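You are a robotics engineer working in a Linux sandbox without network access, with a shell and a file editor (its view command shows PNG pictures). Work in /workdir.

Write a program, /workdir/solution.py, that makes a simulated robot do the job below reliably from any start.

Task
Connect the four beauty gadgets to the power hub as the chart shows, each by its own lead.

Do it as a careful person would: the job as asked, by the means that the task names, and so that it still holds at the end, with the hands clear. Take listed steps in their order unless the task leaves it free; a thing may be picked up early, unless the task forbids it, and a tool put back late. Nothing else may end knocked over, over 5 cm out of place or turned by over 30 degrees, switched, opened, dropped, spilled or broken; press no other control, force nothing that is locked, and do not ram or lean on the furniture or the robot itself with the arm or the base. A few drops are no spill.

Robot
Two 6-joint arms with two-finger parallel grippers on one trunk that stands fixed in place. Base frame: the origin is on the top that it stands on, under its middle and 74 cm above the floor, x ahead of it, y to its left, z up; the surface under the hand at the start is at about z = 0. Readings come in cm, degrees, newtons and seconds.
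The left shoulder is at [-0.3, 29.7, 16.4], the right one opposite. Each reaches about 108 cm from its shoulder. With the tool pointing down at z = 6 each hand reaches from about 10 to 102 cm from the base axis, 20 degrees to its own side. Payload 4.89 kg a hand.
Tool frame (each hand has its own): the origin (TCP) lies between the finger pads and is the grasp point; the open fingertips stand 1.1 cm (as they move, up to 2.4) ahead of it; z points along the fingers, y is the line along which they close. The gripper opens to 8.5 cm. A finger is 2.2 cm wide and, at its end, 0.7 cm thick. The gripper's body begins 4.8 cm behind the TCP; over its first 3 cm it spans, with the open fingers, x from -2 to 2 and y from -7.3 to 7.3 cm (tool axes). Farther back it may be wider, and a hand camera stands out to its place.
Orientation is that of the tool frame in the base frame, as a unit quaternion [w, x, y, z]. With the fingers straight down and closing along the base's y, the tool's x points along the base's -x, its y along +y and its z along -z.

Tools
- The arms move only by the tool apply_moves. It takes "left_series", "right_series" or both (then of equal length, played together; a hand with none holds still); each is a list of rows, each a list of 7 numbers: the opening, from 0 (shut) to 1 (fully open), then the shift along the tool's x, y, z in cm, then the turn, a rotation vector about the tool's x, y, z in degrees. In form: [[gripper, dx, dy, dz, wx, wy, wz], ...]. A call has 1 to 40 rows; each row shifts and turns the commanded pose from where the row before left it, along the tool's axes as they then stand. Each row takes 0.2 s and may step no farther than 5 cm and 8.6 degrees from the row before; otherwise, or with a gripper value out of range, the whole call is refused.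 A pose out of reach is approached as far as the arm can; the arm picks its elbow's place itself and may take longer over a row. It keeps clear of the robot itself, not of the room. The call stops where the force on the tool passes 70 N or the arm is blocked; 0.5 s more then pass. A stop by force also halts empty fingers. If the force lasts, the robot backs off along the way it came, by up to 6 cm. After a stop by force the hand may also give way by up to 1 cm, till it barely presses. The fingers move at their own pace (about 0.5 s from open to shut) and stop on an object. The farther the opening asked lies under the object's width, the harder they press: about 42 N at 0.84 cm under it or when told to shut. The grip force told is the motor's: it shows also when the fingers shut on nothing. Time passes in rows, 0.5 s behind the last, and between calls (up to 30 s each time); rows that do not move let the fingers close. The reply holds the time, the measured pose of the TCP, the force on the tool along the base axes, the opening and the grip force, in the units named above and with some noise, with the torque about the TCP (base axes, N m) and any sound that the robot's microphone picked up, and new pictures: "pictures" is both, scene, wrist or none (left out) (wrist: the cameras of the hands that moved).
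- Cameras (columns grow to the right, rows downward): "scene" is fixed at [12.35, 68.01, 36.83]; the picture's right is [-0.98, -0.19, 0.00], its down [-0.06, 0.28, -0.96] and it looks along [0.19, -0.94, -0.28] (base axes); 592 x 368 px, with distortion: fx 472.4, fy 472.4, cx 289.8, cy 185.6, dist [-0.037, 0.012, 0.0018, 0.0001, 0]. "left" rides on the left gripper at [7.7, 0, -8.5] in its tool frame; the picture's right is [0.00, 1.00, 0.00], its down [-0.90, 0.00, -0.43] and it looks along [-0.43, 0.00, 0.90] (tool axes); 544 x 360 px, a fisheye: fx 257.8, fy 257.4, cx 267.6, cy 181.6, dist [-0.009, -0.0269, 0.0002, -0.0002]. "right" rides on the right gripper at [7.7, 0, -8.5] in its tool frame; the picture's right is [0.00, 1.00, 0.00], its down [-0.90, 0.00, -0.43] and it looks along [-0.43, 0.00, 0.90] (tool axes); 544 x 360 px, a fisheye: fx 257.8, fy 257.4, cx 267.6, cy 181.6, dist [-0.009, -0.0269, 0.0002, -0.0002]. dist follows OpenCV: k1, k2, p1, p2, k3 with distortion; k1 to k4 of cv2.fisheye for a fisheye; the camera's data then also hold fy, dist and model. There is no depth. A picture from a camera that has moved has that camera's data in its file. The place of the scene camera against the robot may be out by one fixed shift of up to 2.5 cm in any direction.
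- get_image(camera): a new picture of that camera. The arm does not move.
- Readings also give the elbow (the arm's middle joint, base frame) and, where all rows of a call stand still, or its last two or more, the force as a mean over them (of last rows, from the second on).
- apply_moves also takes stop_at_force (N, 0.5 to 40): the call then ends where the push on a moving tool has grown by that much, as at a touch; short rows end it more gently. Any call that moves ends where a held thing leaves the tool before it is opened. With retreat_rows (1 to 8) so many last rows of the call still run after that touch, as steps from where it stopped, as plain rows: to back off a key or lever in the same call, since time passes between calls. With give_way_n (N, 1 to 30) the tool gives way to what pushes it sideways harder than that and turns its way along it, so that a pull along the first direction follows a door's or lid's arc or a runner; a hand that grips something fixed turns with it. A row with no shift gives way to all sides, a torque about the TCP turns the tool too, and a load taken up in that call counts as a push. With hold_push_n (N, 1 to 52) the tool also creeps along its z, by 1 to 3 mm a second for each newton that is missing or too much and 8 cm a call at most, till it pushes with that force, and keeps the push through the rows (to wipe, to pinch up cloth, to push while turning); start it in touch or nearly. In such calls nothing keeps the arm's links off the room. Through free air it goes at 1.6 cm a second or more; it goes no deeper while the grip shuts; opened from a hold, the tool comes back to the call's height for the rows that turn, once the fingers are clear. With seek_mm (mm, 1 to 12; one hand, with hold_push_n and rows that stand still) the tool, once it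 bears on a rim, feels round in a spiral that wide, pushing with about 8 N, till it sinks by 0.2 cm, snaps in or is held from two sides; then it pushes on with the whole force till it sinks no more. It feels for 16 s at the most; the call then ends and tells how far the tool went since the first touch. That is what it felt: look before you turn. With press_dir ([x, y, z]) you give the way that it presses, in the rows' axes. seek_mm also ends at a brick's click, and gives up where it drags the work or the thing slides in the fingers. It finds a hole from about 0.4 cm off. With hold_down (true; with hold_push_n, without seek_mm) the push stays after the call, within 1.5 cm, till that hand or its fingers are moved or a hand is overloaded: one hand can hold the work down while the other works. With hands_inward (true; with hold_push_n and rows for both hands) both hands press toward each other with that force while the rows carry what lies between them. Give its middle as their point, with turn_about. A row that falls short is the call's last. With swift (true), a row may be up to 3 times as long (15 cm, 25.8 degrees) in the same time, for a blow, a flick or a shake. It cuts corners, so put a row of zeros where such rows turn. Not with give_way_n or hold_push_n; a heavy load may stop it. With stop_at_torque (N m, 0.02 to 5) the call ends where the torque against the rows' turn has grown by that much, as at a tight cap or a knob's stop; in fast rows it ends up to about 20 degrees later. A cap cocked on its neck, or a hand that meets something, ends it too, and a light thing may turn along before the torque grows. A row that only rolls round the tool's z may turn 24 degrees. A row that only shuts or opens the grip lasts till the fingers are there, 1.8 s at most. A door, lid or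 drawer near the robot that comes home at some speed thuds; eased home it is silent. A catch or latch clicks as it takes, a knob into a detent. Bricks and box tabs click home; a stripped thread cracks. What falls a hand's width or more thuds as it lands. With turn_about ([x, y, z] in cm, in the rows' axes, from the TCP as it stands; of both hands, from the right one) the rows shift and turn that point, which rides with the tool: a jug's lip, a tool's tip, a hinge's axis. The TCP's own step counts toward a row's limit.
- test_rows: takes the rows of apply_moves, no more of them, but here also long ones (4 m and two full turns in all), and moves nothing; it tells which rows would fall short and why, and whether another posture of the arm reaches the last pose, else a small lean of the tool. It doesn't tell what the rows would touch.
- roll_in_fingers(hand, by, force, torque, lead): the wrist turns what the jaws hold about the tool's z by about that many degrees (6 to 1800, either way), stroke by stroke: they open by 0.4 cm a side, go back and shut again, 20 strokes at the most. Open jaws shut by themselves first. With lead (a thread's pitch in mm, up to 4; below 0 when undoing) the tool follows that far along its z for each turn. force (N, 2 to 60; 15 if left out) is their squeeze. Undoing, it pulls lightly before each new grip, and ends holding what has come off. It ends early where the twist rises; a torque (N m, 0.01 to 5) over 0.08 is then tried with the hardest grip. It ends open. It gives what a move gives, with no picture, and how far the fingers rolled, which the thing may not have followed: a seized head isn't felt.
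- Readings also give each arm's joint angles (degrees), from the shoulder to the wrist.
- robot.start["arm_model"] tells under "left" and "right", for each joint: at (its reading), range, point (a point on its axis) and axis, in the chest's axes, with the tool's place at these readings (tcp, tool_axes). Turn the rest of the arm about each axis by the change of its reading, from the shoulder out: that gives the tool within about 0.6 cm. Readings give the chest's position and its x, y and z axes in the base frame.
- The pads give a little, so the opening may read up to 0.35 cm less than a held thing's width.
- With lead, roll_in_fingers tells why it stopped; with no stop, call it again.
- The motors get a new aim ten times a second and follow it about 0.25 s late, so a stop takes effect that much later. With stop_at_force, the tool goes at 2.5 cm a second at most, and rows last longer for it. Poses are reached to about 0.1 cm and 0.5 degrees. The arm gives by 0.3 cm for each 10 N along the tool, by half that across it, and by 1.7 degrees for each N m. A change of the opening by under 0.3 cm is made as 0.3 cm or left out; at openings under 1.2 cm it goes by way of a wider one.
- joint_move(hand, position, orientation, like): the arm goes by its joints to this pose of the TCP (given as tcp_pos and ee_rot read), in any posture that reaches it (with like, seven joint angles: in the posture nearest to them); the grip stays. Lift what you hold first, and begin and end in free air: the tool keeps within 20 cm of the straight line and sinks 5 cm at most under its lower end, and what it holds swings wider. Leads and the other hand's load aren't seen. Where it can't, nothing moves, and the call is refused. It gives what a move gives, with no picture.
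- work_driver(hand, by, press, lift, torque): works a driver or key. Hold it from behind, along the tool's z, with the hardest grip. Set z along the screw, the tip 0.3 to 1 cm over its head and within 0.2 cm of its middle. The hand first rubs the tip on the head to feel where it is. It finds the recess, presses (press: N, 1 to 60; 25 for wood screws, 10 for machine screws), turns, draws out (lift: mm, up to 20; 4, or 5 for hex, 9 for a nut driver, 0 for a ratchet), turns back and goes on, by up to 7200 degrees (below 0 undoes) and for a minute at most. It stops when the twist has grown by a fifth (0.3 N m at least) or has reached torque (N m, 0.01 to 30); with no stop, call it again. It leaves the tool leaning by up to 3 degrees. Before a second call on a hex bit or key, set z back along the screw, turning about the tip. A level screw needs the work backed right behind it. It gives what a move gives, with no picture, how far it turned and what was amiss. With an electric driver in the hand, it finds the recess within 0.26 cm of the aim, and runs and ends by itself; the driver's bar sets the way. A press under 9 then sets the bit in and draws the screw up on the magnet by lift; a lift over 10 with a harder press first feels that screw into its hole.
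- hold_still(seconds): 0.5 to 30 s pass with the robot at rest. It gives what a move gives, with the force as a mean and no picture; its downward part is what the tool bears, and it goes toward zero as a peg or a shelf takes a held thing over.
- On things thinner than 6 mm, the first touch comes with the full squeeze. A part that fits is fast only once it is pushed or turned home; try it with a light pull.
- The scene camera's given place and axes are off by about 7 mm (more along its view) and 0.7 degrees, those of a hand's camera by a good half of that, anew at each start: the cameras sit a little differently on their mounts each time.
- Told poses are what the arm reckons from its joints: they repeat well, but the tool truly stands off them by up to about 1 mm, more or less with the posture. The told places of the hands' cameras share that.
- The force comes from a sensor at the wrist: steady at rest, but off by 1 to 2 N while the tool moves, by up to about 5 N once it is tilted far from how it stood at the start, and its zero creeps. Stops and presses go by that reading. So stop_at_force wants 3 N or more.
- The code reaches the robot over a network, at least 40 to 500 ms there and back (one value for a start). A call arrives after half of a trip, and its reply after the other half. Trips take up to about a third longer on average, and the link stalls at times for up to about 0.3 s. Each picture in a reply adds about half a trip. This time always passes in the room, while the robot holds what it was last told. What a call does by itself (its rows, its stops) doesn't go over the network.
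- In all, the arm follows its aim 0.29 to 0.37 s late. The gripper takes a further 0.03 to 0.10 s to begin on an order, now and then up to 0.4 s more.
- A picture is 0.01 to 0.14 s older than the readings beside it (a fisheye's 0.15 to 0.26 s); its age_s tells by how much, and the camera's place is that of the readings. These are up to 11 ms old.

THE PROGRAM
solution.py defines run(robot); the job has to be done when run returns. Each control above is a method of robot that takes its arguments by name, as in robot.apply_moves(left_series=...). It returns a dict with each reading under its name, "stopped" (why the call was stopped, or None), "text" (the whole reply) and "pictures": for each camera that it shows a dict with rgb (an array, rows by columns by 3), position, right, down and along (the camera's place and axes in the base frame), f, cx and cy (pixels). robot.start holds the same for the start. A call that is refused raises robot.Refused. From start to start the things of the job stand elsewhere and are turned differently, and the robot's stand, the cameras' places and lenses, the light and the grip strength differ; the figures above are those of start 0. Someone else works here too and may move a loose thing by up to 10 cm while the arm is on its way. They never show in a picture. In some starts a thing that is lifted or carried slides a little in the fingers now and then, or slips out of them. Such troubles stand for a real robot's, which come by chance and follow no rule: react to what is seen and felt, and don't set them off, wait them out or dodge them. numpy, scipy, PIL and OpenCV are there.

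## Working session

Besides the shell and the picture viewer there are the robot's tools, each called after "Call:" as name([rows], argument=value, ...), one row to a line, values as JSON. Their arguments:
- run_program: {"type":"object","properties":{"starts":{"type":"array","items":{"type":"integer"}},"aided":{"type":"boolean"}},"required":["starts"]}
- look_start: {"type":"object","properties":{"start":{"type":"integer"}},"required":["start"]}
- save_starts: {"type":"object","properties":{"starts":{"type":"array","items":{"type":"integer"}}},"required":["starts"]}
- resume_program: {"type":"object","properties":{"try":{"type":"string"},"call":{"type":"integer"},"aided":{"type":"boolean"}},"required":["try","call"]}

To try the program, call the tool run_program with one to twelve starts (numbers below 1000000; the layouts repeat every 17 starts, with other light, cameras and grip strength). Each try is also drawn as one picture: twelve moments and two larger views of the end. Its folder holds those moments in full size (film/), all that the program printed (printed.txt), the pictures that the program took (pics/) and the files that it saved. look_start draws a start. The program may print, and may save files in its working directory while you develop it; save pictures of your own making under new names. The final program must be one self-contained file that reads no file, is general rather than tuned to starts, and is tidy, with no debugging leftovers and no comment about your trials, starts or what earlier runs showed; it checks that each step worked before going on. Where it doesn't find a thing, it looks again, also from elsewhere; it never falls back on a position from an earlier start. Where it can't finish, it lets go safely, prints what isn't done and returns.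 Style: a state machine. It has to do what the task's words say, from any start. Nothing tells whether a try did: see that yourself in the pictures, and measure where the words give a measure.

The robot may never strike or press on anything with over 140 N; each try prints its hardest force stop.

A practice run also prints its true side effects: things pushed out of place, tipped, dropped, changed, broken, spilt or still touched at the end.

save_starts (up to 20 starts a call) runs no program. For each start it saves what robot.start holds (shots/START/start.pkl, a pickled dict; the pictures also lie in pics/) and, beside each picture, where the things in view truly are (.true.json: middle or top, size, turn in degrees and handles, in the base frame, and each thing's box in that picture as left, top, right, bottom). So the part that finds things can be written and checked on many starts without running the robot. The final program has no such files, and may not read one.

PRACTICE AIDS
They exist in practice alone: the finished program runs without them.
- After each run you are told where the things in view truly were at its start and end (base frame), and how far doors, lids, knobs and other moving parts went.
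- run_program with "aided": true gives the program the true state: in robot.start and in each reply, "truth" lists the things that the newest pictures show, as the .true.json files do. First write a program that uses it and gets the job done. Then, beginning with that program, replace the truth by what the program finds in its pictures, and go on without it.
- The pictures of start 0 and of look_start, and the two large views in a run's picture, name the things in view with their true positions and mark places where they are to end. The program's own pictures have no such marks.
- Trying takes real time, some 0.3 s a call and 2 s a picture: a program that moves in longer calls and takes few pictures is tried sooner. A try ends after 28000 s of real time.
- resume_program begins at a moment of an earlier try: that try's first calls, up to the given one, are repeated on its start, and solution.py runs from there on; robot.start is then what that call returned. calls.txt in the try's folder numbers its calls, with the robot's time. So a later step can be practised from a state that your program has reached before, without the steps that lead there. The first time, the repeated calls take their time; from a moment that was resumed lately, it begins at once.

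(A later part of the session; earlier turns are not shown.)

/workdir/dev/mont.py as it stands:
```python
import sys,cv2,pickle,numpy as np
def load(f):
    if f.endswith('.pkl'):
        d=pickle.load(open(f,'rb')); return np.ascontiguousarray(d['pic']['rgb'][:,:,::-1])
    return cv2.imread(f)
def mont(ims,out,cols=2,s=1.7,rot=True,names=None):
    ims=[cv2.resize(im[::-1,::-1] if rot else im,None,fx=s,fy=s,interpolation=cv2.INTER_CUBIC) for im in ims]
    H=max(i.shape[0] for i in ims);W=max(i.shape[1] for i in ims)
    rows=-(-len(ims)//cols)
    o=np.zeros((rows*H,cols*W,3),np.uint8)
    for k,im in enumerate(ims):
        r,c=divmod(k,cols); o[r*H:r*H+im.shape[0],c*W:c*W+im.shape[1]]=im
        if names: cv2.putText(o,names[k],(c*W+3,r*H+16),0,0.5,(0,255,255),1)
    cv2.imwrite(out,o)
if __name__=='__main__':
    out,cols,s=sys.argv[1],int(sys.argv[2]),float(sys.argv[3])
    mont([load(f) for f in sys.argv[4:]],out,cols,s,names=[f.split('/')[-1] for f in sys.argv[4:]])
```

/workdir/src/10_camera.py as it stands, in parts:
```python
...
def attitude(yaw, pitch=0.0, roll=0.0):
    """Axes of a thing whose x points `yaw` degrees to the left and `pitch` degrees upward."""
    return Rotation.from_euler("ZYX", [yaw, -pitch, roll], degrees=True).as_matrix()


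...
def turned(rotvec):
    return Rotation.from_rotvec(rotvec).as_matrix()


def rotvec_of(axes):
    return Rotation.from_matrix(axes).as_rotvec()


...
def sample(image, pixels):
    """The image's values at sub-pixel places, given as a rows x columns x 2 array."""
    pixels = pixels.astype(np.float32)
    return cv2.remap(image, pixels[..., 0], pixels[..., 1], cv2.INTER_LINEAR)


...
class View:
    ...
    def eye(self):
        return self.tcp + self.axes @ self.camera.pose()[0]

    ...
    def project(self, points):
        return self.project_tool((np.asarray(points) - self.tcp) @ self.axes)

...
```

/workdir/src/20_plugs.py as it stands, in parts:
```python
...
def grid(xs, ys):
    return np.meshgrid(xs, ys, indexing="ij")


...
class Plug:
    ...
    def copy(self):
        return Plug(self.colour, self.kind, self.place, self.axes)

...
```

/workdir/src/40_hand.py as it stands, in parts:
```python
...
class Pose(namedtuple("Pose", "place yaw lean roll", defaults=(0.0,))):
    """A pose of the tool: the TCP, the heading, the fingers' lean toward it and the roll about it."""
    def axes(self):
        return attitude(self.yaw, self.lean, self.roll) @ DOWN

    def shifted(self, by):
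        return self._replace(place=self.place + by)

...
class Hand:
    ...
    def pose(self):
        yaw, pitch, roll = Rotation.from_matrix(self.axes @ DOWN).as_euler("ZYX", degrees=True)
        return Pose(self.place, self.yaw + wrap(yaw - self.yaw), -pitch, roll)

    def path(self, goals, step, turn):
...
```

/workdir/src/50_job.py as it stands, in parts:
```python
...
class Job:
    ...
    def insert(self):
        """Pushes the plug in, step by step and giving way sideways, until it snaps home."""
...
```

View /workdir/view/m.png

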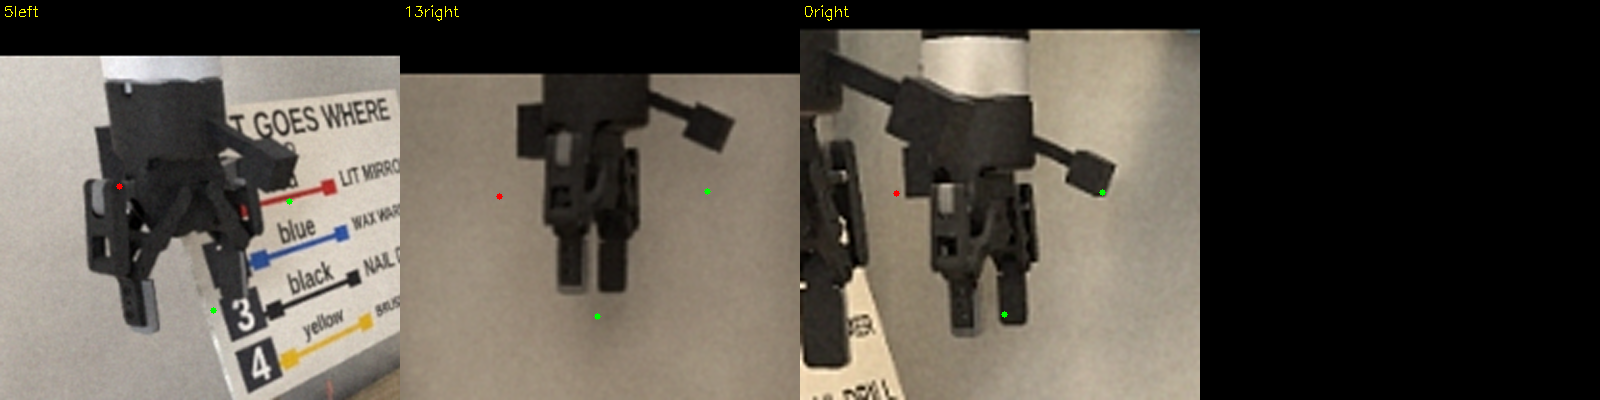

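```bash
cd /workdir
cat > dev/clear.py <<'EOF'
import sys; sys.path.insert(0,'/workdir/dev')
from lib import *
S=pickle.load(open('/workdir/shots/0/start.pkl','rb')); M=S['arm_model']['left']
AX=np.array(M['axis'],float); PT=np.array(M['point'],float); AT=np.array(M['at'],float); RNG=np.array(M['range'],float); CH=np.array(S['chest position'])
def frames(q):
    A,s=np.eye(3),CH.copy(); out=[]
    for a,at,ax,p in zip(q,AT,AX,PT):
        T=turned(np.radians(a-at)*ax); s,A=s+A@(p-T@p),A@T; out.append((A,s))
    return out
def fk(q):
    A,s=frames(q)[-1]; return s+A@M['tcp'],A@np.array(M['tool_axes']).T
free=[0,1,3,4,5,6]
def ik(place,axes,q0):
    def f(x):
        q=q0.copy(); q[free]=x; p,A=fk(q); return np.concatenate([p-place,20*rotvec_of(A.T@axes)])
    r=least_squares(f,np.clip(q0[free],RNG[free,0]+.1,RNG[free,1]-.1),bounds=(RNG[free,0],RNG[free,1]),max_nfev=25); q=q0.copy(); q[free]=r.x
    return q if r.cost<1e-2 else None
def follow(poses,q=AT):
    q=np.array(q,float)
    for p in poses:
        q=ik(p.place,p.axes(),q)
        if q is None: return None
    return q
def arm_balls(q):
    F=frames(q); W3=np.array([47.16,5.85,37.16]); out=[]
    for k,a,b,r in [(3,PT[3],PT[4],4.3),(3,PT[4]-5.5*AX[4],PT[4],4.1),(4,PT[4],PT[5],4.1),(4,PT[5]-5.5*AX[5],PT[5],4.1),(5,PT[5],W3,4.1),(5,W3+[0,0,5.5],W3-[0,0,8],4.1)]:
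        A,s=F[k]; out.append(np.column_stack([np.linspace(a,b,14)@A.T+s,np.full(14,r)]))
    return np.vstack(out)
def grip_balls(opening):
    h=opening/2; kn=6.3+opening/8.5
    prof=np.array([(h+.8,2.4),(h+1.3,1),(h+1.4,-1.2),(h+2.4,-1.9),(kn-.3,-5.3),(kn,-6.3),(kn-.6,-7.4),(4.2,-8.6)])
    prof=np.vstack([np.linspace(a,b,4) for a,b in zip(prof,prof[1:])])
    P=[(x*(1.1 if z>-1.3 else 2),s*y,z) for y,z in prof for x in(-1,0,1) for s in(-1,-.5,.5,1)]
    P+=[(3.8*np.cos(a),3.8*np.sin(a),z) for a in np.arange(0,6.28,.4) for z in np.arange(-15,-7.9,1)]
    P+=[(x,y,z) for x in(5,6.3,8,9.6) for y in(-1.7,1.7) for z in((-11.5,-13) if x==5 else (-8.2,-10,-11.8))]
    P+=[(x,y,z) for x in(-6,-4.5) for y in(-2.3,2.3) for z in(-8.3,-10.5,-12.7)]
    return np.array(P)
def sbox(P,c,size,A=np.eye(3)):
    d=np.abs((P-c)@A)-np.array(size)/2; return np.linalg.norm(np.maximum(d,0),axis=1)+np.minimum(d.max(1),0)
def scyl(P,c,r,h,ax=2):
    D=P-c; d=np.column_stack([np.linalg.norm(np.delete(D,ax,1),axis=1)-r,np.abs(D[:,ax])-h/2]); return np.linalg.norm(np.maximum(d,0),axis=1)+np.minimum(d.max(1),0)
def world(P,skip=()):
    o={'table':P[:,2],'wall':73.6-P[:,0],'hub':sbox(P,(47.5,-8.5,3.05),(10,15.6,6.1)),'rail':sbox(P,(53.1,-8.4,2),(1.2,61,4)),
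     'board':sbox(P,(58.5,-10,27.85),(.5,36.2,23.6),attitude(0,-15)),'legL':sbox(P,(56.6,2.8,10),(1.5,1.7,20)),'legR':sbox(P,(56.6,-22.8,10),(1.5,1.7,20)),
     'mirror':np.minimum(sbox(P,(47.5,15.8,3),(10,9.8,6)),scyl(P,(49.2,15.8,15.7),5.2,2.6,0)),
     'drill':np.minimum(sbox(P,(47.5,5.2,3.5),(10,8.8,7)),scyl(P,(49.8,3,12.4),.9,12.8)),'wax':scyl(P,(47.5,-22.4,6.2),4.6,12.5),'washer':scyl(P,(47.5,-33,7.1),4.6,14.2),'pyj':sbox(P,(52,37,5),(21,20,10))}
    return {k:v for k,v in o.items() if k not in skip}
def clearance(pose,opening,q,skip=()):
    G=pose.place+grip_balls(opening)@pose.axes().T; B=np.vstack([np.column_stack([G,0*G[:,0]]),arm_balls(q)])
    w=world(B[:,:3],skip); k=min(w,key=lambda k:(w[k]-B[:,3]).min()); i=np.argmin(w[k]-B[:,3])
    return round(float(w[k][i]-B[i,3]),1),k,('arm%d'%((i-len(G))//14) if i>=len(G) else grip_balls(opening)[i].round().tolist())
def pad_at(p,yaw,lean,roll=0,d=1.3):
    P=Pose(np.array(p,float),yaw,lean,roll); return P.shifted(-d*P.axes()[:,2])
def between(a,b,n=6): return [Pose(*(x+s*(y-x) for x,y in zip(a,b))) for s in np.arange(1,n+1)/n]
HOME=Pose(np.array([47.,5.9,29.3]),0.,0.)
if __name__=='__main__':
    for name,h,skip in [('drill as is',(61.8,-6.4,14.),('drill',)),('drill as is low',(61.8,-6.4,11.),('drill',)),('drill G1',(63.3,-5,14.),('drill',)),('wax G1',(63.3,-4,11.9),('wax',)),('wax left',(60.5,-4,11.9),('wax',)),('wax as is',(60.3,-13.5,11.9),('wax',))]:
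        res=[]
        for up in(0,1):
            q=follow(between(HOME,pad_at(h,-97+180*up,55*(1-2*up)),10))
            for pitch in range(10,66,7):
                for yaw in range(-90,-126,-4):
                    P=pad_at(h,yaw+180*up,(90-pitch)*(1-2*up)); qq=q is not None and ik(P.place,P.axes(),q)
                    if qq is not None and qq is not False: res.append((clearance(P,3.6,qq,skip),up,pitch,yaw))
        res.sort(key=lambda r:-r[0][0]); print(name); [print('  ',r) for u in (0,1) for r in [x for x in res if x[1]==u][:3]]
EOF
python3 dev/clear.py
```

```text
drill as is
   ((0.1, 'legL', [0.0, -7.0, -7.0]), 0, 31, -106)
   ((-0.0, 'board', [-2.0, -7.0, -6.0]), 0, 45, -110)
   ((-0.1, 'legL', [0.0, -7.0, -6.0]), 0, 24, -106)
   ((0.1, 'legL', [0.0, 7.0, -7.0]), 1, 31, -106)
   ((-0.0, 'board', [2.0, 7.0, -6.0]), 1, 45, -110)
   ((-0.1, 'legL', [0.0, 7.0, -6.0]), 1, 24, -106)
drill as is low
   ((0.2, 'wall', 'arm5'), 0, 45, -110)
   ((0.1, 'legL', [0.0, -7.0, -7.0]), 0, 31, -106)
   ((-0.0, 'legL', [2.0, -7.0, -6.0]), 0, 38, -106)
   ((0.2, 'wall', 'arm5'), 1, 45, -110)
   ((0.1, 'legL', [0.0, 7.0, -7.0]), 1, 31, -106)
   ((-0.0, 'legL', [-2.0, 7.0, -6.0]), 1, 38, -106)
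drill G1
   ((0.6, 'legL', [0.0, -7.0, -6.0]), 0, 38, -102)
   ((0.6, 'legL', [0.0, -7.0, -6.0]), 0, 45, -102)
   ((0.5, 'legL', [-2.0, -7.0, -6.0]), 0, 31, -102)
   ((0.6, 'legL', [0.0, 7.0, -6.0]), 1, 38, -102)
   ((0.6, 'legL', [0.0, 7.0, -6.0]), 1, 45, -102)
   ((0.5, 'legL', [2.0, 7.0, -6.0]), 1, 31, -102)
wax G1
   ((0.8, 'legL', [0.0, -7.0, -6.0]), 0, 52, -106)
   ((0.5, 'legL', [-2.0, -7.0, -6.0]), 0, 31, -102)
   ((0.5, 'legL', [0.0, -7.0, -6.0]), 0, 45, -102)
   ((0.8, 'legL', [0.0, 7.0, -6.0]), 1, 52, -106)
   ((0.5, 'legL', [2.0, 7.0, -6.0]), 1, 31, -102)
   ((0.5, 'legL', [0.0, 7.0, -6.0]), 1, 45, -102)
wax left
   ((-0.2, 'board', [-2.0, -5.0, -8.0]), 0, 31, -98)
   ((-0.2, 'legL', [0.0, -5.0, -8.0]), 0, 45, -102)
   ((-0.3, 'legL', [2.0, -6.0, -4.0]), 0, 10, -102)
   ((-0.2, 'board', [2.0, 5.0, -8.0]), 1, 31, -98)
   ((-0.2, 'legL', [0.0, 5.0, -8.0]), 1, 45, -102)
   ((-0.3, 'legL', [-2.0, 6.0, -4.0]), 1, 10, -102)
wax as is
   ((-0.6, 'board', 'arm2'), 0, 24, -110)
   ((-0.9, 'wall', 'arm5'), 0, 17, -110)
   ((-1.2, 'wall', 'arm5'), 0, 10, -110)
   ((-0.6, 'board', 'arm4'), 1, 24, -110)
   ((-0.9, 'wall', 'arm5'), 1, 17, -110)
   ((-1.2, 'wall', 'arm5'), 1, 10, -110)
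```

```bash
cd /workdir && cat > dev/t19.py <<'EOF'
import sys; sys.path.insert(0,'/workdir/dev')
from tri import *
# room corner: a vertical line; darkest azimuth in each view
rows=[];A=np.zeros((2,2));bb=np.zeros(2)
for v,lo,hi,el in [(a[10],-88,-72,(2,14)),(a[9],-84,-68,(0,12)),(a[12],-52,-25,(-25,-5)),(a[6],-56,-38,(0,15)),(a[4],-58,-42,(-12,2))]:
    az=np.arange(lo,hi,.1); E=np.radians(np.linspace(*el,30)); Z,Ev=grid(np.radians(az),E)
    P=v.eye()+50*np.stack([np.cos(Z)*np.cos(Ev),np.sin(Z)*np.cos(Ev),np.sin(Ev)],-1)
    g=np.median(sample(v.rgb,v.project(P)).mean(2),1); print(v.eye().round(1),'min',az[np.argmin(g)].round(1),'edge',az[np.argmax(np.abs(g[6:]-g[:-6]))+3].round(1),g[::10].round().astype(int))
EOF
python3 dev/t19.py
cat > dev/t20.py <<'EOF'
import sys; sys.path.insert(0,'/workdir/dev')
from clear import *
for name,hs,skip,op in [('wax',[(59.8,-13.6,11.9),(62,-9,11.9),(63,-4,11.9),(64,-4,11.9),(65,-4,11.9),(64,-3,11.9)],('wax',),2.2),('drill',[(61.8,-6.4,10.5),(64,-5.5,10.5),(65,-5.5,10.5),(65,-5.5,11.3),(66,-5.5,11)],('drill',),2.2)]:
  for h in hs:
    res=[]
    for up in (0,1):
        q=follow(between(HOME,pad_at((40,-8,25),-180*up,0),8)+between(pad_at((40,-8,25),-180*up,0),pad_at((50,-8,13),-180*up,70*(1-2*up)),8))
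        for pitch in (0,3,6,9,12,15,20,25):
            for yaw in (-10,0,10,20):
                P=pad_at(h,yaw-180*up,(90-pitch)*(1-2*up),d=1.8); qq=ik(P.place,P.axes(),q) if q is not None else None
                if qq is not None: res.append((clearance(P,op,qq,skip),up,pitch,yaw,qq.round().tolist()))
    res.sort(key=lambda r:-r[0][0]); print(name,h,[r for u in (0,1) for r in [x[:4+u] for x in res if x[1]==u][:1]])
EOF
python3 dev/t20.py
```

```text
[60.  44.1 24.9] min -82.0 edge -81.5 [159 158 156 153 150 135 121 136 141 145 150 155 157 161 161 162]
[50. 48. 31.] min -77.7 edge -76.8 [157 155 157 157 158 156 157 146 157 145 143 141 141 145 148 151]
[ 25.7 -36.   36.2] min -52.0 edge -36.7 [  0   0   0   0   0   0   0   0   0   0   0   0   0   0   0  14 154 155
 156 158 160 162 162 162 158 153 145]
[ 28.5 -22.2  22. ] min -56.0 edge -40.9 [  0   0   0   0   0   0   0   0   0   0   0   0   0   0   1  36 138 125]
[23.8 -8.  31.2] min -43.7 edge -45.7 [150 152 155 156 156 158 158 160 160 158 151 140 129 106  85  94]
wax (59.8, -13.6, 11.9) [((0.2, 'hub', [10.0, 2.0, -8.0]), 0, 20, 10), ((0.4, 'board', [2.0, 6.0, -5.0]), 1, 20, 10, [52.0, 52.0, 0.0, 87.0, 191.0, 146.0, -147.0])]
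wax (62, -9, 11.9) [((-0.3, 'drill', 'arm1'), 0, 20, 0), ((-0.3, 'drill', 'arm1'), 1, 20, 0, [45.0, 49.0, 0.0, 97.0, 209.0, 132.0, -161.0])]
wax (63, -4, 11.9) [((-1.3, 'mirror', 'arm1'), 0, 20, 10), ((-1.2, 'mirror', 'arm1'), 1, 20, 10, [44.0, 48.0, 0.0, 98.0, 205.0, 139.0, -155.0])]
wax (64, -4, 11.9) [((-1.3, 'mirror', 'arm1'), 0, 20, 10), ((-1.3, 'mirror', 'arm1'), 1, 20, 10, [43.0, 48.0, 0.0, 97.0, 204.0, 139.0, -155.0])]
wax (65, -4, 11.9) [((-1.3, 'mirror', 'arm1'), 0, 20, 10), ((-1.3, 'mirror', 'arm1'), 1, 20, 10, [43.0, 49.0, 0.0, 96.0, 204.0, 138.0, -156.0])]
wax (64, -3, 11.9) [((-1.7, 'drill', 'arm1'), 0, 25, 20), ((-1.7, 'drill', 'arm1'), 1, 25, 20, [44.0, 46.0, 0.0, 95.0, 184.0, 144.0, -139.0])]
drill (61.8, -6.4, 10.5) [((-0.1, 'hub', [10.0, -2.0, -8.0]), 0, 25, 10), ((0.8, 'board', [10.0, 2.0, -8.0]), 1, 20, 10, [46.0, 50.0, 0.0, 96.0, 203.0, 141.0, -153.0])]
drill (64, -5.5, 10.5) [((-0.2, 'board', [-6.0, -2.0, -10.0]), 0, 25, 20), ((-0.2, 'board', [3.0, -2.0, -8.0]), 1, 20, 10, [44.0, 51.0, 0.0, 95.0, 204.0, 140.0, -155.0])]
drill (65, -5.5, 10.5) [((-0.2, 'board', [-2.0, 4.0, -9.0]), 0, 25, 20), ((-0.2, 'board', [3.0, -2.0, -9.0]), 1, 20, 10, [44.0, 51.0, 0.0, 94.0, 203.0, 139.0, -155.0])]
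drill (65, -5.5, 11.3) [((-0.2, 'board', [-4.0, -2.0, -10.0]), 0, 20, 20), ((-0.1, 'board', [4.0, 1.0, -10.0]), 1, 20, 20, [46.0, 52.0, 0.0, 88.0, 189.0, 149.0, -143.0])]
drill (66, -5.5, 11) [((-0.1, 'board', [-1.0, -4.0, -12.0]), 0, 20, 20), ((-0.1, 'board', [4.0, -1.0, -10.0]), 1, 20, 10, [43.0, 51.0, 0.0, 92.0, 203.0, 139.0, -156.0])]
```

```bash
cd /workdir && ls src dev runs && wc -l src/*.py
```

```text
dev:
base0.py
base1.py
build.py
cam0.py
clear.py
exp1.py
exp2.py
lib.py
mont.py
mounts.pkl
ortho.py
reach.py
t1.py
t10.py
t11.py
t12.py
t13.py
t14.py
t15.py
t16.py
t17.py
t18.py
t19.py
t2.py
t20.py
t3.py
t4.py
t5.py
t6.py
t7.py
t8.py
t9.py
tri.py
vm.py

runs:
002_start12
003_start0
004_start0
005_start0
006_start0
007_start0
008_start17
008_start18
008_start19
008_start20
008_start21
008_start22
008_start23
008_start24
008_start25
009_start26
009_start27
009_start28
009_start29
009_start30
009_start31
010_start0
011_start1
011_start3
011_start5
011_start6
012_start5
012_start7
013_start12
013_start2

src:
00_head.py
05_debug.py
10_camera.py
20_plugs.py
25_cords.py
30_devices.py
40_hand.py
50_job.py
   40 src/00_head.py
    8 src/05_debug.py
  182 src/10_camera.py
  226 src/20_plugs.py
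   71 src/25_cords.py
  117 src/30_devices.py
  132 src/40_hand.py
  394 src/50_job.py
 1170 total
```

```bash
cd /workdir && cat src/00_head.py src/05_debug.py src/10_camera.py src/20_plugs.py
```

```text
"""Connects the four beauty gadgets to the power hub as the chart shows."""
from collections import namedtuple

import cv2
import numpy as np
from scipy import ndimage, sparse
from scipy.optimize import least_squares
from scipy.sparse import csgraph
from scipy.spatial.distance import cdist
from scipy.spatial.transform import Rotation

# The gripper (cm).
FINGER_HALF_WIDTH = 1.1
FINGER_THICK = 0.7
OPEN_TIP = 1.1
SHUT_TIP = 2.4
FULL_OPENING = 8.5

# A plug is a metal tip, a body and a strain relief; its origin is the middle of the body's front (cm).
Kind = namedtuple("Kind", "name width height body tip relief socket_width socket_height")
BARREL = Kind("barrel", 1.2, 1.2, 2.6, 1.0, 1.0, 0.65, 0.65)
USB_A = Kind("USB-A", 1.8, 1.0, 2.55, 0.95, 1.0, 1.35, 0.6)
USB_C = Kind("USB-C", 1.4, 0.9, 2.5, 0.7, 1.0, 0.95, 0.35)
RELIEF_RADII = (0.38, 0.24)

# The devices: the base's width and hue (log red/green, log blue/green, against the table), the whole
# height, how far behind the face the upper part begins, the bay's place to the left of the hub's,
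# and the ports (place to the left of the face's middle, kind of plug).
Model = namedtuple("Model", "name width hue height set_back bay ports")
HUB = Model("power hub", 15.6, (-0.09, 0.19), 6.2, 0.0, 0.0,
            ((5.4, BARREL), (1.8, USB_A), (-1.8, BARREL), (-5.4, USB_A)))
MIRROR = Model("lit mirror", 9.8, (-0.09, 0.16), 20.9, 4.0, 24.3, ((0.0, BARREL),))
DRILL = Model("nail drill", 8.8, (0.30, 0.29), 18.8, 4.0, 13.7, ((0.0, BARREL),))
WARMER = Model("wax warmer", 9.2, (0.07, 0.54), 12.5, 0.8, -13.9, ((0.0, USB_C),))
WASHER = Model("brush washer", 9.2, (-0.59, 0.04), 14.2, 1.0, -24.5, ((0.0, USB_C),))
MODELS = (HUB, MIRROR, DRILL, WARMER, WASHER)
BASE_DEPTH, BASE_HEIGHT, PORT_HEIGHT = 10.0, 6.2, 2.96

# The chart: for each of the hub's ports, the lead and the gadget.
CHART = (("red", MIRROR), ("blue", WARMER), ("black", DRILL), ("yellow", WASHER))
import pickle  #DBG
_N = [0]  #DBG
_LOG = lambda: open("log.txt", "a")  #DBG
def trace(*a): print(f"[{_N[0]}]", *[np.round(x, 2).tolist() if isinstance(x, (np.ndarray, float, np.floating)) else x for x in a], file=_LOG(), flush=True)  #DBG
def keep(v):  #DBG
    _N[0] += 1  #DBG
    d = dict(v.__dict__); d["rgb"] = v.rgb.astype(np.uint8); d["camera"] = dict(v.camera.__dict__)  #DBG
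    pickle.dump(d, open(f"v{_N[0]:03d}.pkl", "wb"))  #DBG
# ---------------------------------------------------------------- geometry and pictures

DOWN = np.diag([-1.0, 1.0, -1.0])
UP = np.array([0.0, 0.0, 1.0])


def attitude(yaw, pitch=0.0, roll=0.0):
    """Axes of a thing whose x points `yaw` degrees to the left and `pitch` degrees upward."""
    return Rotation.from_euler("ZYX", [yaw, -pitch, roll], degrees=True).as_matrix()


def tool_axes(yaw, lean):
    """Tool axes with the fingers down, leaning `lean` degrees toward the heading `yaw`."""
    return attitude(yaw, lean) @ DOWN


def heading(yaw):
    return attitude(yaw)[:, 0]


def yaw_of(direction):
    return float(np.degrees(np.arctan2(direction[1], direction[0])))


def wrap(angle):
    return (angle + 180.0) % 360.0 - 180.0


def turned(rotvec):
    return Rotation.from_rotvec(rotvec).as_matrix()


def rotvec_of(axes):
    return Rotation.from_matrix(axes).as_rotvec()


def axes_of(quaternion):
    return Rotation.from_quat(np.roll(quaternion, -1)).as_matrix()


def blur(image, sigma):
    return cv2.GaussianBlur(image, (0, 0), sigma)


def sample(image, pixels):
    """The image's values at sub-pixel places, given as a rows x columns x 2 array."""
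    pixels = pixels.astype(np.float32)
    return cv2.remap(image, pixels[..., 0], pixels[..., 1], cv2.INTER_LINEAR)


def picture_axes(picture):
    left, _, right = np.linalg.svd(np.column_stack([picture[k] for k in ("right", "down", "along")]))
    return left @ right


class Camera:
    """The hand's camera: its place in the tool frame, as told and as calibrated, and its colour cast."""

    def __init__(self, reading, side):
        axes, picture = axes_of(reading[side + "_ee_rot"]), reading["pictures"][side]
        self.told_place = axes.T @ (np.asarray(picture["position"]) - reading[side + "_tcp_pos"])
        self.told_axes = axes.T @ picture_axes(picture)
        self.error = np.zeros(6)
        self.table_colour = np.ones(3, np.float32)

    def pose(self):
        return self.told_place + self.error[:3], self.told_axes @ turned(np.radians(self.error[3:]))


class View:
    """A picture of the hand's fisheye camera, with the tool's pose at that moment."""

    def __init__(self, picture, camera, opening):
        self.rgb = np.asarray(picture["rgb"], np.float32)
        self.focal = np.array([picture["f"], picture["fy"]])
        self.middle = np.array([picture["cx"], picture["cy"]])
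        self.dist = np.asarray(picture["dist"], float)
        self.camera, self.opening = camera, opening
        self.axes = picture_axes(picture) @ camera.told_axes.T
        self.tcp = np.asarray(picture["position"]) - self.axes @ camera.told_place

    def eye(self):
        return self.tcp + self.axes @ self.camera.pose()[0]

    def bent(self, angle):
        k, square = self.dist, angle * angle
        return angle * (1 + square * (k[0] + square * (k[1] + square * (k[2] + square * k[3]))))

    def project_tool(self, points):
        place, axes = self.camera.pose()
        seen = (np.asarray(points) - place) @ axes
        radius = np.hypot(seen[..., 0], seen[..., 1]) + 1e-9
        angle = np.minimum(np.arctan2(radius, seen[..., 2]), 1.4)
        return seen[..., :2] * (self.bent(angle) / radius)[..., None] * self.focal + self.middle

    def project(self, points):
        return self.project_tool((np.asarray(points) - self.tcp) @ self.axes)

    def ray(self, pixels):
        flat = (np.asarray(pixels, float) - self.middle) / self.focal
        radius = np.linalg.norm(flat, axis=-1, keepdims=True) + 1e-9
        angle = radius
        for _ in range(8):
            angle = angle + radius - self.bent(angle)
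        seen = np.concatenate([flat / radius * np.sin(angle), np.cos(angle)], -1)
        return seen @ (self.axes @ self.camera.pose()[1]).T

    def tints(self, points):
        """The colours at these points, as multiples of the table's colour."""
        return sample(self.rgb, self.project(points)) / self.camera.table_colour

    def sees(self, points):
        """Which points lie in the picture and are not behind the gripper."""
        place = self.camera.pose()[0]
        rays = (np.asarray(points) - self.tcp) @ self.axes - place
        level = place + rays * ((OPEN_TIP - place[2]) / np.maximum(rays[..., 2:], 1e-3))
        between = (np.abs(level[..., 1]) < self.opening / 2 - 0.4) & (level[..., 0] > -7)
        offset = self.project(points) - self.middle
        inside = (np.hypot(offset[..., 0], offset[..., 1]) < 240) & (np.abs(offset[..., 1]) < 172)
        return inside & (between | (level[..., 0] > FINGER_HALF_WIDTH + 0.4))

    def at_height(self, pixels, height):
        ray, eye = self.ray(pixels), self.eye()
        return eye + ray * ((height - eye[2]) / ray[..., 2:])


# ---------------------------------------------------------------- calibration on the fingertips

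def fingertip_edges(opening):
    """Points on the edges of the open pads (tool frame), and beside each a point on its brighter side."""
    inner, far, near, tip, root = opening / 2 - 0.133, -0.84, 1.045, 0.8, -2.617
    rubber, outer = inner + 0.303, inner + 0.818
    edges = [((far, inner, tip - 0.3), (far, inner, tip - 2.0), (0, -1, 0), 8),
             ((far + 0.3, inner, tip), (near - 0.3, inner, tip), (0, -1, 0), 8),
             ((near, inner + 0.05, tip), (near, inner + 0.2, tip), (0, 0, 1), 6),
             ((near, rubber, tip - 0.3), (near, rubber, root + 0.3), (0, 1, 0), 10),
             ((near, outer, tip - 1.1), (near, outer, root + 0.3), (0, -1, 0), 10),
             ((near, rubber + 0.1, root), (near, outer - 0.1, root), (0, 0, 1), 5)]
    points, ahead, bright = [], [], []
    for mirror in (np.array([1, 1, 1]), np.array([1, -1, 1])):
        for start, end, side, count in edges:
            line = np.linspace(start, end, count)
            points.append(line * mirror)
            ahead.append((line + 0.02 * np.subtract(end, start)) * mirror)
            bright.append((line + 0.05 * np.array(side)) * mirror)
    return np.vstack(points), np.vstack(ahead), np.vstack(bright)


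def calibrate(views):
    """Corrects the camera's mount so that the open fingertips show where they are. Returns the misfit (px)."""
    view, camera = views[0], views[0].camera
    grey = np.median([v.rgb.mean(2) for v in views], axis=0).astype(np.float32)
    points, ahead, bright = fingertip_edges(view.opening)
    camera.error = np.zeros(6)
    pixels = view.project_tool(points)
    normal = (view.project_tool(ahead) - pixels) @ np.array([[0.0, 1.0], [-1.0, 0.0]])
    normal /= np.linalg.norm(normal, axis=1, keepdims=True)
    normal *= np.sign(np.sum(normal * (view.project_tool(bright) - pixels), 1))[:, None]

    def slopes(image, places):
        return sample(image, places + 0.7 * normal) - sample(image, places - 0.7 * normal)

    def placed(error):
        camera.error = np.asarray(error, float)
        return view.project_tool(points)

    soft, steps = blur(np.log(grey + 10), 1.3), np.arange(-1.1, 1.11, 0.1)
    trials = [(x, y, z, 0, 0, 0) for x in steps for y in steps for z in steps]
    scores = np.clip(slopes(soft, np.array([placed(t) for t in trials])), -0.12, 0.12).sum(1)
    error = np.array(trials[int(np.argmax(scores))], float)
    sharp, reach = blur(grey, 0.6), np.linspace(-2.5, 2.5, 21)
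    for _ in range(3):
        pixels = placed(error)
        slope = slopes(sharp, pixels + reach[:, None, None] * normal)
        weight = np.maximum(slope - 0.5 * np.maximum(slope.max(0), 0), 1e-6)
        found = pixels + normal * ((weight * reach[:, None]).sum(0) / weight.sum(0))[:, None]

        def misfit(e):
            return np.concatenate([np.sum((placed(e) - found) * normal, 1), e[:3] / 0.5, e[3:] / 0.3])

        error = least_squares(misfit, error, loss="soft_l1", f_scale=0.4).x
    return float(np.median(np.abs(misfit(error)[:-6])))


# ---------------------------------------------------------------- finding plugs and cords

CELL = 0.1


def grid(xs, ys):
    return np.meshgrid(xs, ys, indexing="ij")


def learn_table_colour(views):
    """Takes the table's colour from views that look straight down on it."""
    across, along = grid(np.arange(-8, 8, 0.4), np.arange(-8, 8, 0.4))
    patch = np.stack([across, along, 0 * along], -1)
    colours = [sample(v.rgb, v.project(patch + v.eye() * [1, 1, 0])).reshape(-1, 3) for v in views]
    views[0].camera.table_colour = np.median(np.vstack(colours), 0).astype(np.float32)


def paint(tints, colour):
    """A measure that rises by about 1 from the bare table, lit or shaded, to a lead of this colour."""
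    red, green, blue = np.moveaxis(np.log(tints + 0.03), -1, 0)
    if colour == "red":
        return np.clip((red - green) / 0.8, 0, 1)
    if colour == "blue":
        return np.clip((blue - red) / 1.0, 0, 1)
    if colour == "yellow":
        return np.clip((green - blue) / 0.7, 0, 1)
    return -np.maximum(np.maximum(red, green), blue - 0.2) / 0.7


class Plan:
    """Views redrawn as one map of the table, with the places where each lead's colour shows."""

    def __init__(self, views, low, high):
        self.views, self.low = views, np.asarray(low[:2], float)
        xs, ys = grid(*(np.arange(a, b, CELL) for a, b in zip(low[:2], high[:2])))
        self.points = np.stack([xs, ys, np.full_like(xs, 0.5)], -1)
        nearest, self.tints = np.full(xs.shape, np.inf), np.ones(self.points.shape, np.float32)
        for view in views:
            distance = np.where(view.sees(self.points), np.linalg.norm(self.points - view.eye(), axis=-1), np.inf)
            self.tints[distance < nearest] = view.tints(self.points)[distance < nearest]
            nearest = np.minimum(nearest, distance)
        self.seen = np.isfinite(nearest)
        logs = np.log(self.tints + 0.03)
        table = cv2.resize(ndimage.median_filter(logs[2::5, 2::5], (11, 11, 1)), logs.shape[1::-1])
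        red, green, blue = np.moveaxis(logs - table, -1, 0)
        dark = np.clip(-green, 0, 1)
        masks = {"red": red - green > 0.16 + 0.17 * dark,
                 "blue": (blue - green > 0.4 - 0.15 * dark) & (red - green < 0.03),
                 "yellow": (green - blue > 0.27 + 0.3 * dark) & (red - green < 0.3)}
        coloured = ndimage.binary_dilation(masks["red"] | masks["blue"] | masks["yellow"])
        masks["black"] = (np.maximum(red, green) < -0.46) & ~coloured
        self.masks = {colour: mask.astype(np.float32) for colour, mask in masks.items()}
        self.leads = np.max(list(self.masks.values()), 0)

    def at(self, image, points):
        """The values of a map-sized image at a list or a grid of points."""
        if points.ndim == 2:
            return self.at(image, points[None])[0]
        return sample(image, (points[..., 1::-1] - self.low[::-1]) / CELL)

    def view_of(self, points):
        """The view that shows all these points from nearest, or None."""
        views = [view for view in self.views if view.sees(points).all()]
        return min(views, key=lambda view: np.linalg.norm(view.eye() - points.mean(0)), default=None)

    def plug_guesses(self, colour):
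        """The places (middle of the body) and headings that look like a plug, the best first."""
        own = self.masks[colour]
        likely = own + 0.6 * (self.leads - own)
        thick = blur(own, 3.5)
        thick[1::2], thick[:, 1::2] = 0, 0
        places = self.points[thick > 0.55][:4000]
        if not len(places):
            return []
        zones = [(likely, 1.0, np.linspace(-1.15, 1.15, 7), (-0.4, 0, 0.4)),
                 (likely, 0.4, (-1.6, -1.9, -2.2, -2.5), (0,)),
                 (own, -0.3, (1.6, 1.9), (-0.45, 0.45)),
                 (own, -0.4, (2.6, 2.9, 3.2), (-0.2, 0, 0.2)),
                 (own, -0.6, (-1, 0, 1), (-1.3, 1.3)),
                 (own, -0.3, (-1.8, -2.3), (-0.65, 0.65))]
        yaws = np.arange(-180, 180, 10)
        scores = np.zeros((len(places), len(yaws)))
        for image, weight, along, across in zones:
            zone = np.array([(x, y, 0) for x in along for y in across])
            for i, yaw in enumerate(yaws):
                scores[:, i] += weight * self.at(image, places[:, None] + zone @ attitude(yaw).T).mean(1)
        guesses, best = [], scores.max(1)
        while best.max() > 1.0 and len(guesses) < 5:
            i = int(np.argmax(best))
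            yaw = float(yaws[np.argmax(scores[i])])
            guesses.append((places[i], yaw, float(best[i])))
            offset = (places - places[i]) @ attitude(yaw)
            best[(np.abs(offset[:, 0]) < 2.6) & (np.abs(offset[:, 1]) < 1.0)] = 0
        return guesses


def ring(x, radius):
    angles = np.linspace(0, 2 * np.pi, 20, endpoint=False)
    return np.column_stack([np.full(20, x), radius * np.cos(angles), radius * np.sin(angles)])


def plug_parts(kind):
    """The corners of the body, less its rounded edges, and of the strain relief."""
    front, back, width, height = 0.0, -kind.body, kind.width - 0.1, kind.height - 0.07
    if kind is BARREL:
        body = np.vstack([ring(front, width / 2), ring(back, width / 2)])
    else:
        body = np.array([(x, y * width, z * height) for x in (front, back) for y in (-0.5, 0.5) for z in (-0.5, 0.5)])
    return body, np.vstack([ring(-kind.body, RELIEF_RADII[0]), ring(-kind.body - kind.relief, RELIEF_RADII[1])])


class Plug:
    """A plug's pose, and how well its outline fits the pictures."""

    def __init__(self, colour, kind, place, axes):
        self.colour, self.kind, self.place, self.axes = colour, kind, np.asarray(place, float), axes
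        self.fit = self.sureness = 0.0
        self.in_hand, self.view = False, None

    def copy(self):
        return Plug(self.colour, self.kind, self.place, self.axes)

    def at(self, along, across=0.0, up=0.0):
        return self.place + self.axes @ [along, across, up]

    def middle(self):
        return self.at(-self.kind.body / 2)

    def yaw(self):
        return yaw_of(self.axes[:, 0])

    def pitch(self):
        return float(np.degrees(np.arcsin(self.axes[2, 0])))

    def outline(self, view):
        """Points on the outline (plug frame), their pixels and the outward normals there."""
        parts = plug_parts(self.kind)
        pixels = [view.project(self.place + part @ self.axes.T).astype(np.float32) for part in parts]
        orders = [cv2.convexHull(p, returnPoints=False)[:, 0] for p in pixels]
        points, normals = [], []
        for own, other in ((0, 1), (1, 0)):
            loop = np.append(orders[own], orders[own][0])
            sides = np.diff(pixels[own][loop], axis=0)
            lengths = np.linalg.norm(sides, axis=1) + 1e-6
            run = np.append(0, np.cumsum(lengths))
            for way in np.linspace(0, run[-1], 24 if own else 56, endpoint=False):
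                i = int(np.searchsorted(run, way, "right")) - 1
                share = (way - run[i]) / lengths[i]
                point = parts[own][loop[i]] * (1 - share) + parts[own][loop[i + 1]] * share
                pixel = pixels[own][loop[i]] + share * sides[i]
                hidden = cv2.pointPolygonTest(pixels[other][orders[other]], tuple(map(float, pixel)), True) > -1.5
                hidden = hidden or self.in_hand and abs(point[1]) > self.kind.width / 2 - 0.2
                if not hidden and point[0] > 0.1 - self.kind.body - self.kind.relief:
                    points.append(point)
                    normals.append(np.array([sides[i][1], -sides[i][0]]) / lengths[i])
        points = np.array(points)
        return points, view.project(self.place + points @ self.axes.T), np.array(normals)

    def edges(self, view, reach):
        """Where the picture shows the outline, within `reach` cm of where it is expected, and how surely."""
        points, pixels, normals = self.outline(view)
        reach = max(reach * view.focal[0] / np.linalg.norm(self.middle() - view.eye()), 1.5)
        steps = np.arange(-reach - 1, reach + 1, 0.25)[:, None]
        line = pixels + steps[..., None] * normals
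        inner, outer = (sample(view.rgb, line + side * normals) / view.camera.table_colour for side in (-1, 1))
        drop = (paint(inner, self.colour) - paint(outer, self.colour)) * (1 - 0.35 * (steps / reach) ** 2)
        contrast = np.linalg.norm(inner - outer, axis=-1) * (np.abs(steps - steps[np.argmax(drop, 0), 0]) < 1.6)
        weight = np.maximum(contrast - 0.75 * contrast.max(0), 1e-9)
        found = pixels + normals * ((weight * steps).sum(0) / weight.sum(0))[:, None]
        return points, found, normals, np.clip(drop.max(0) / 0.2 - 0.5, 0, 1)

    def refine(self, views, slack, reaches=(0.45, 0.3, 0.15)):
        """Fits the outline to the views. `slack`: how far off it may be along (cm) and about (degrees) its axes."""
        place, axes, pivot = self.place, self.axes, np.array([-self.kind.body / 2, 0, 0])
        change = np.zeros(6)

        def settle(change):
            self.axes = axes @ turned(np.radians(change[3:]))
            self.place = place + axes @ (pivot + change[:3]) - self.axes @ pivot

        def misfit(change):
            settle(change)
            gaps = [trust * np.sum((view.project(self.place + points @ self.axes.T) - found) * normals, 1)
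                    for view, (points, found, normals, trust) in zip(views, edges)]
            return np.concatenate(gaps + [change / slack])

        for reach in reaches:
            edges = [self.edges(view, reach) for view in views]
            change = least_squares(misfit, change, loss="soft_l1", f_scale=0.4, max_nfev=12).x
            gaps = misfit(change)[:-6]
        trust = np.concatenate([edge[3] for edge in edges])
        self.fit = float(np.mean(trust * np.exp(-(gaps / (trust + 1e-3) / 0.9) ** 2)))
        return self


# How far a plug may be from where it is thought to be: along (cm) and about (degrees) its own axes.
LYING = np.array([1.0, 1.0, 0.03, 1.0, 1.0, 20.0])
ON_EDGE = np.array([1.0, 0.03, 1.0, 1.0, 20.0, 1.0])
PROPPED = np.array([1.0, 0.5, 0.5, 8.0, 5.0, 5.0])
IN_HAND = np.array([0.02, 0.01, 0.5, 0.1, 2.0, 0.1])
SEATED = np.array([0.4, 0.4, 0.03, 1.0, 1.0, 5.0])


def lying_plug(view, colour, kind, middle, yaw):
    """The plug of this kind that best fits a guess, lying flat or standing on its edge."""
    front = middle * [1, 1, 0] + heading(yaw) * kind.body / 2
    plug = Plug(colour, kind, front + UP * kind.height / 2, attitude(yaw)).refine([view], LYING)
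    if kind is not BARREL and plug.fit < 0.75:
        on_edge = Plug(colour, kind, front + UP * kind.width / 2, attitude(yaw, 0, 90)).refine([view], ON_EDGE)
        if on_edge.fit > plug.fit + 0.1:
            return on_edge
    return plug


def plugs_in(plan, colour, kinds):
    """The plugs of a colour that lie on the mapped part of the table."""
    plugs = []
    for middle, yaw, score in plan.plug_guesses(colour):
        view = plan.view_of(middle + np.outer((2, -2.5), heading(yaw)))
        if view is not None:
            plug = max((lying_plug(view, colour, kind, middle, yaw) for kind in kinds), key=lambda p: p.fit)
            plug.view, plug.sureness = view, plug.fit + score - 1.4
            plugs.append(plug)
    return plugs
```

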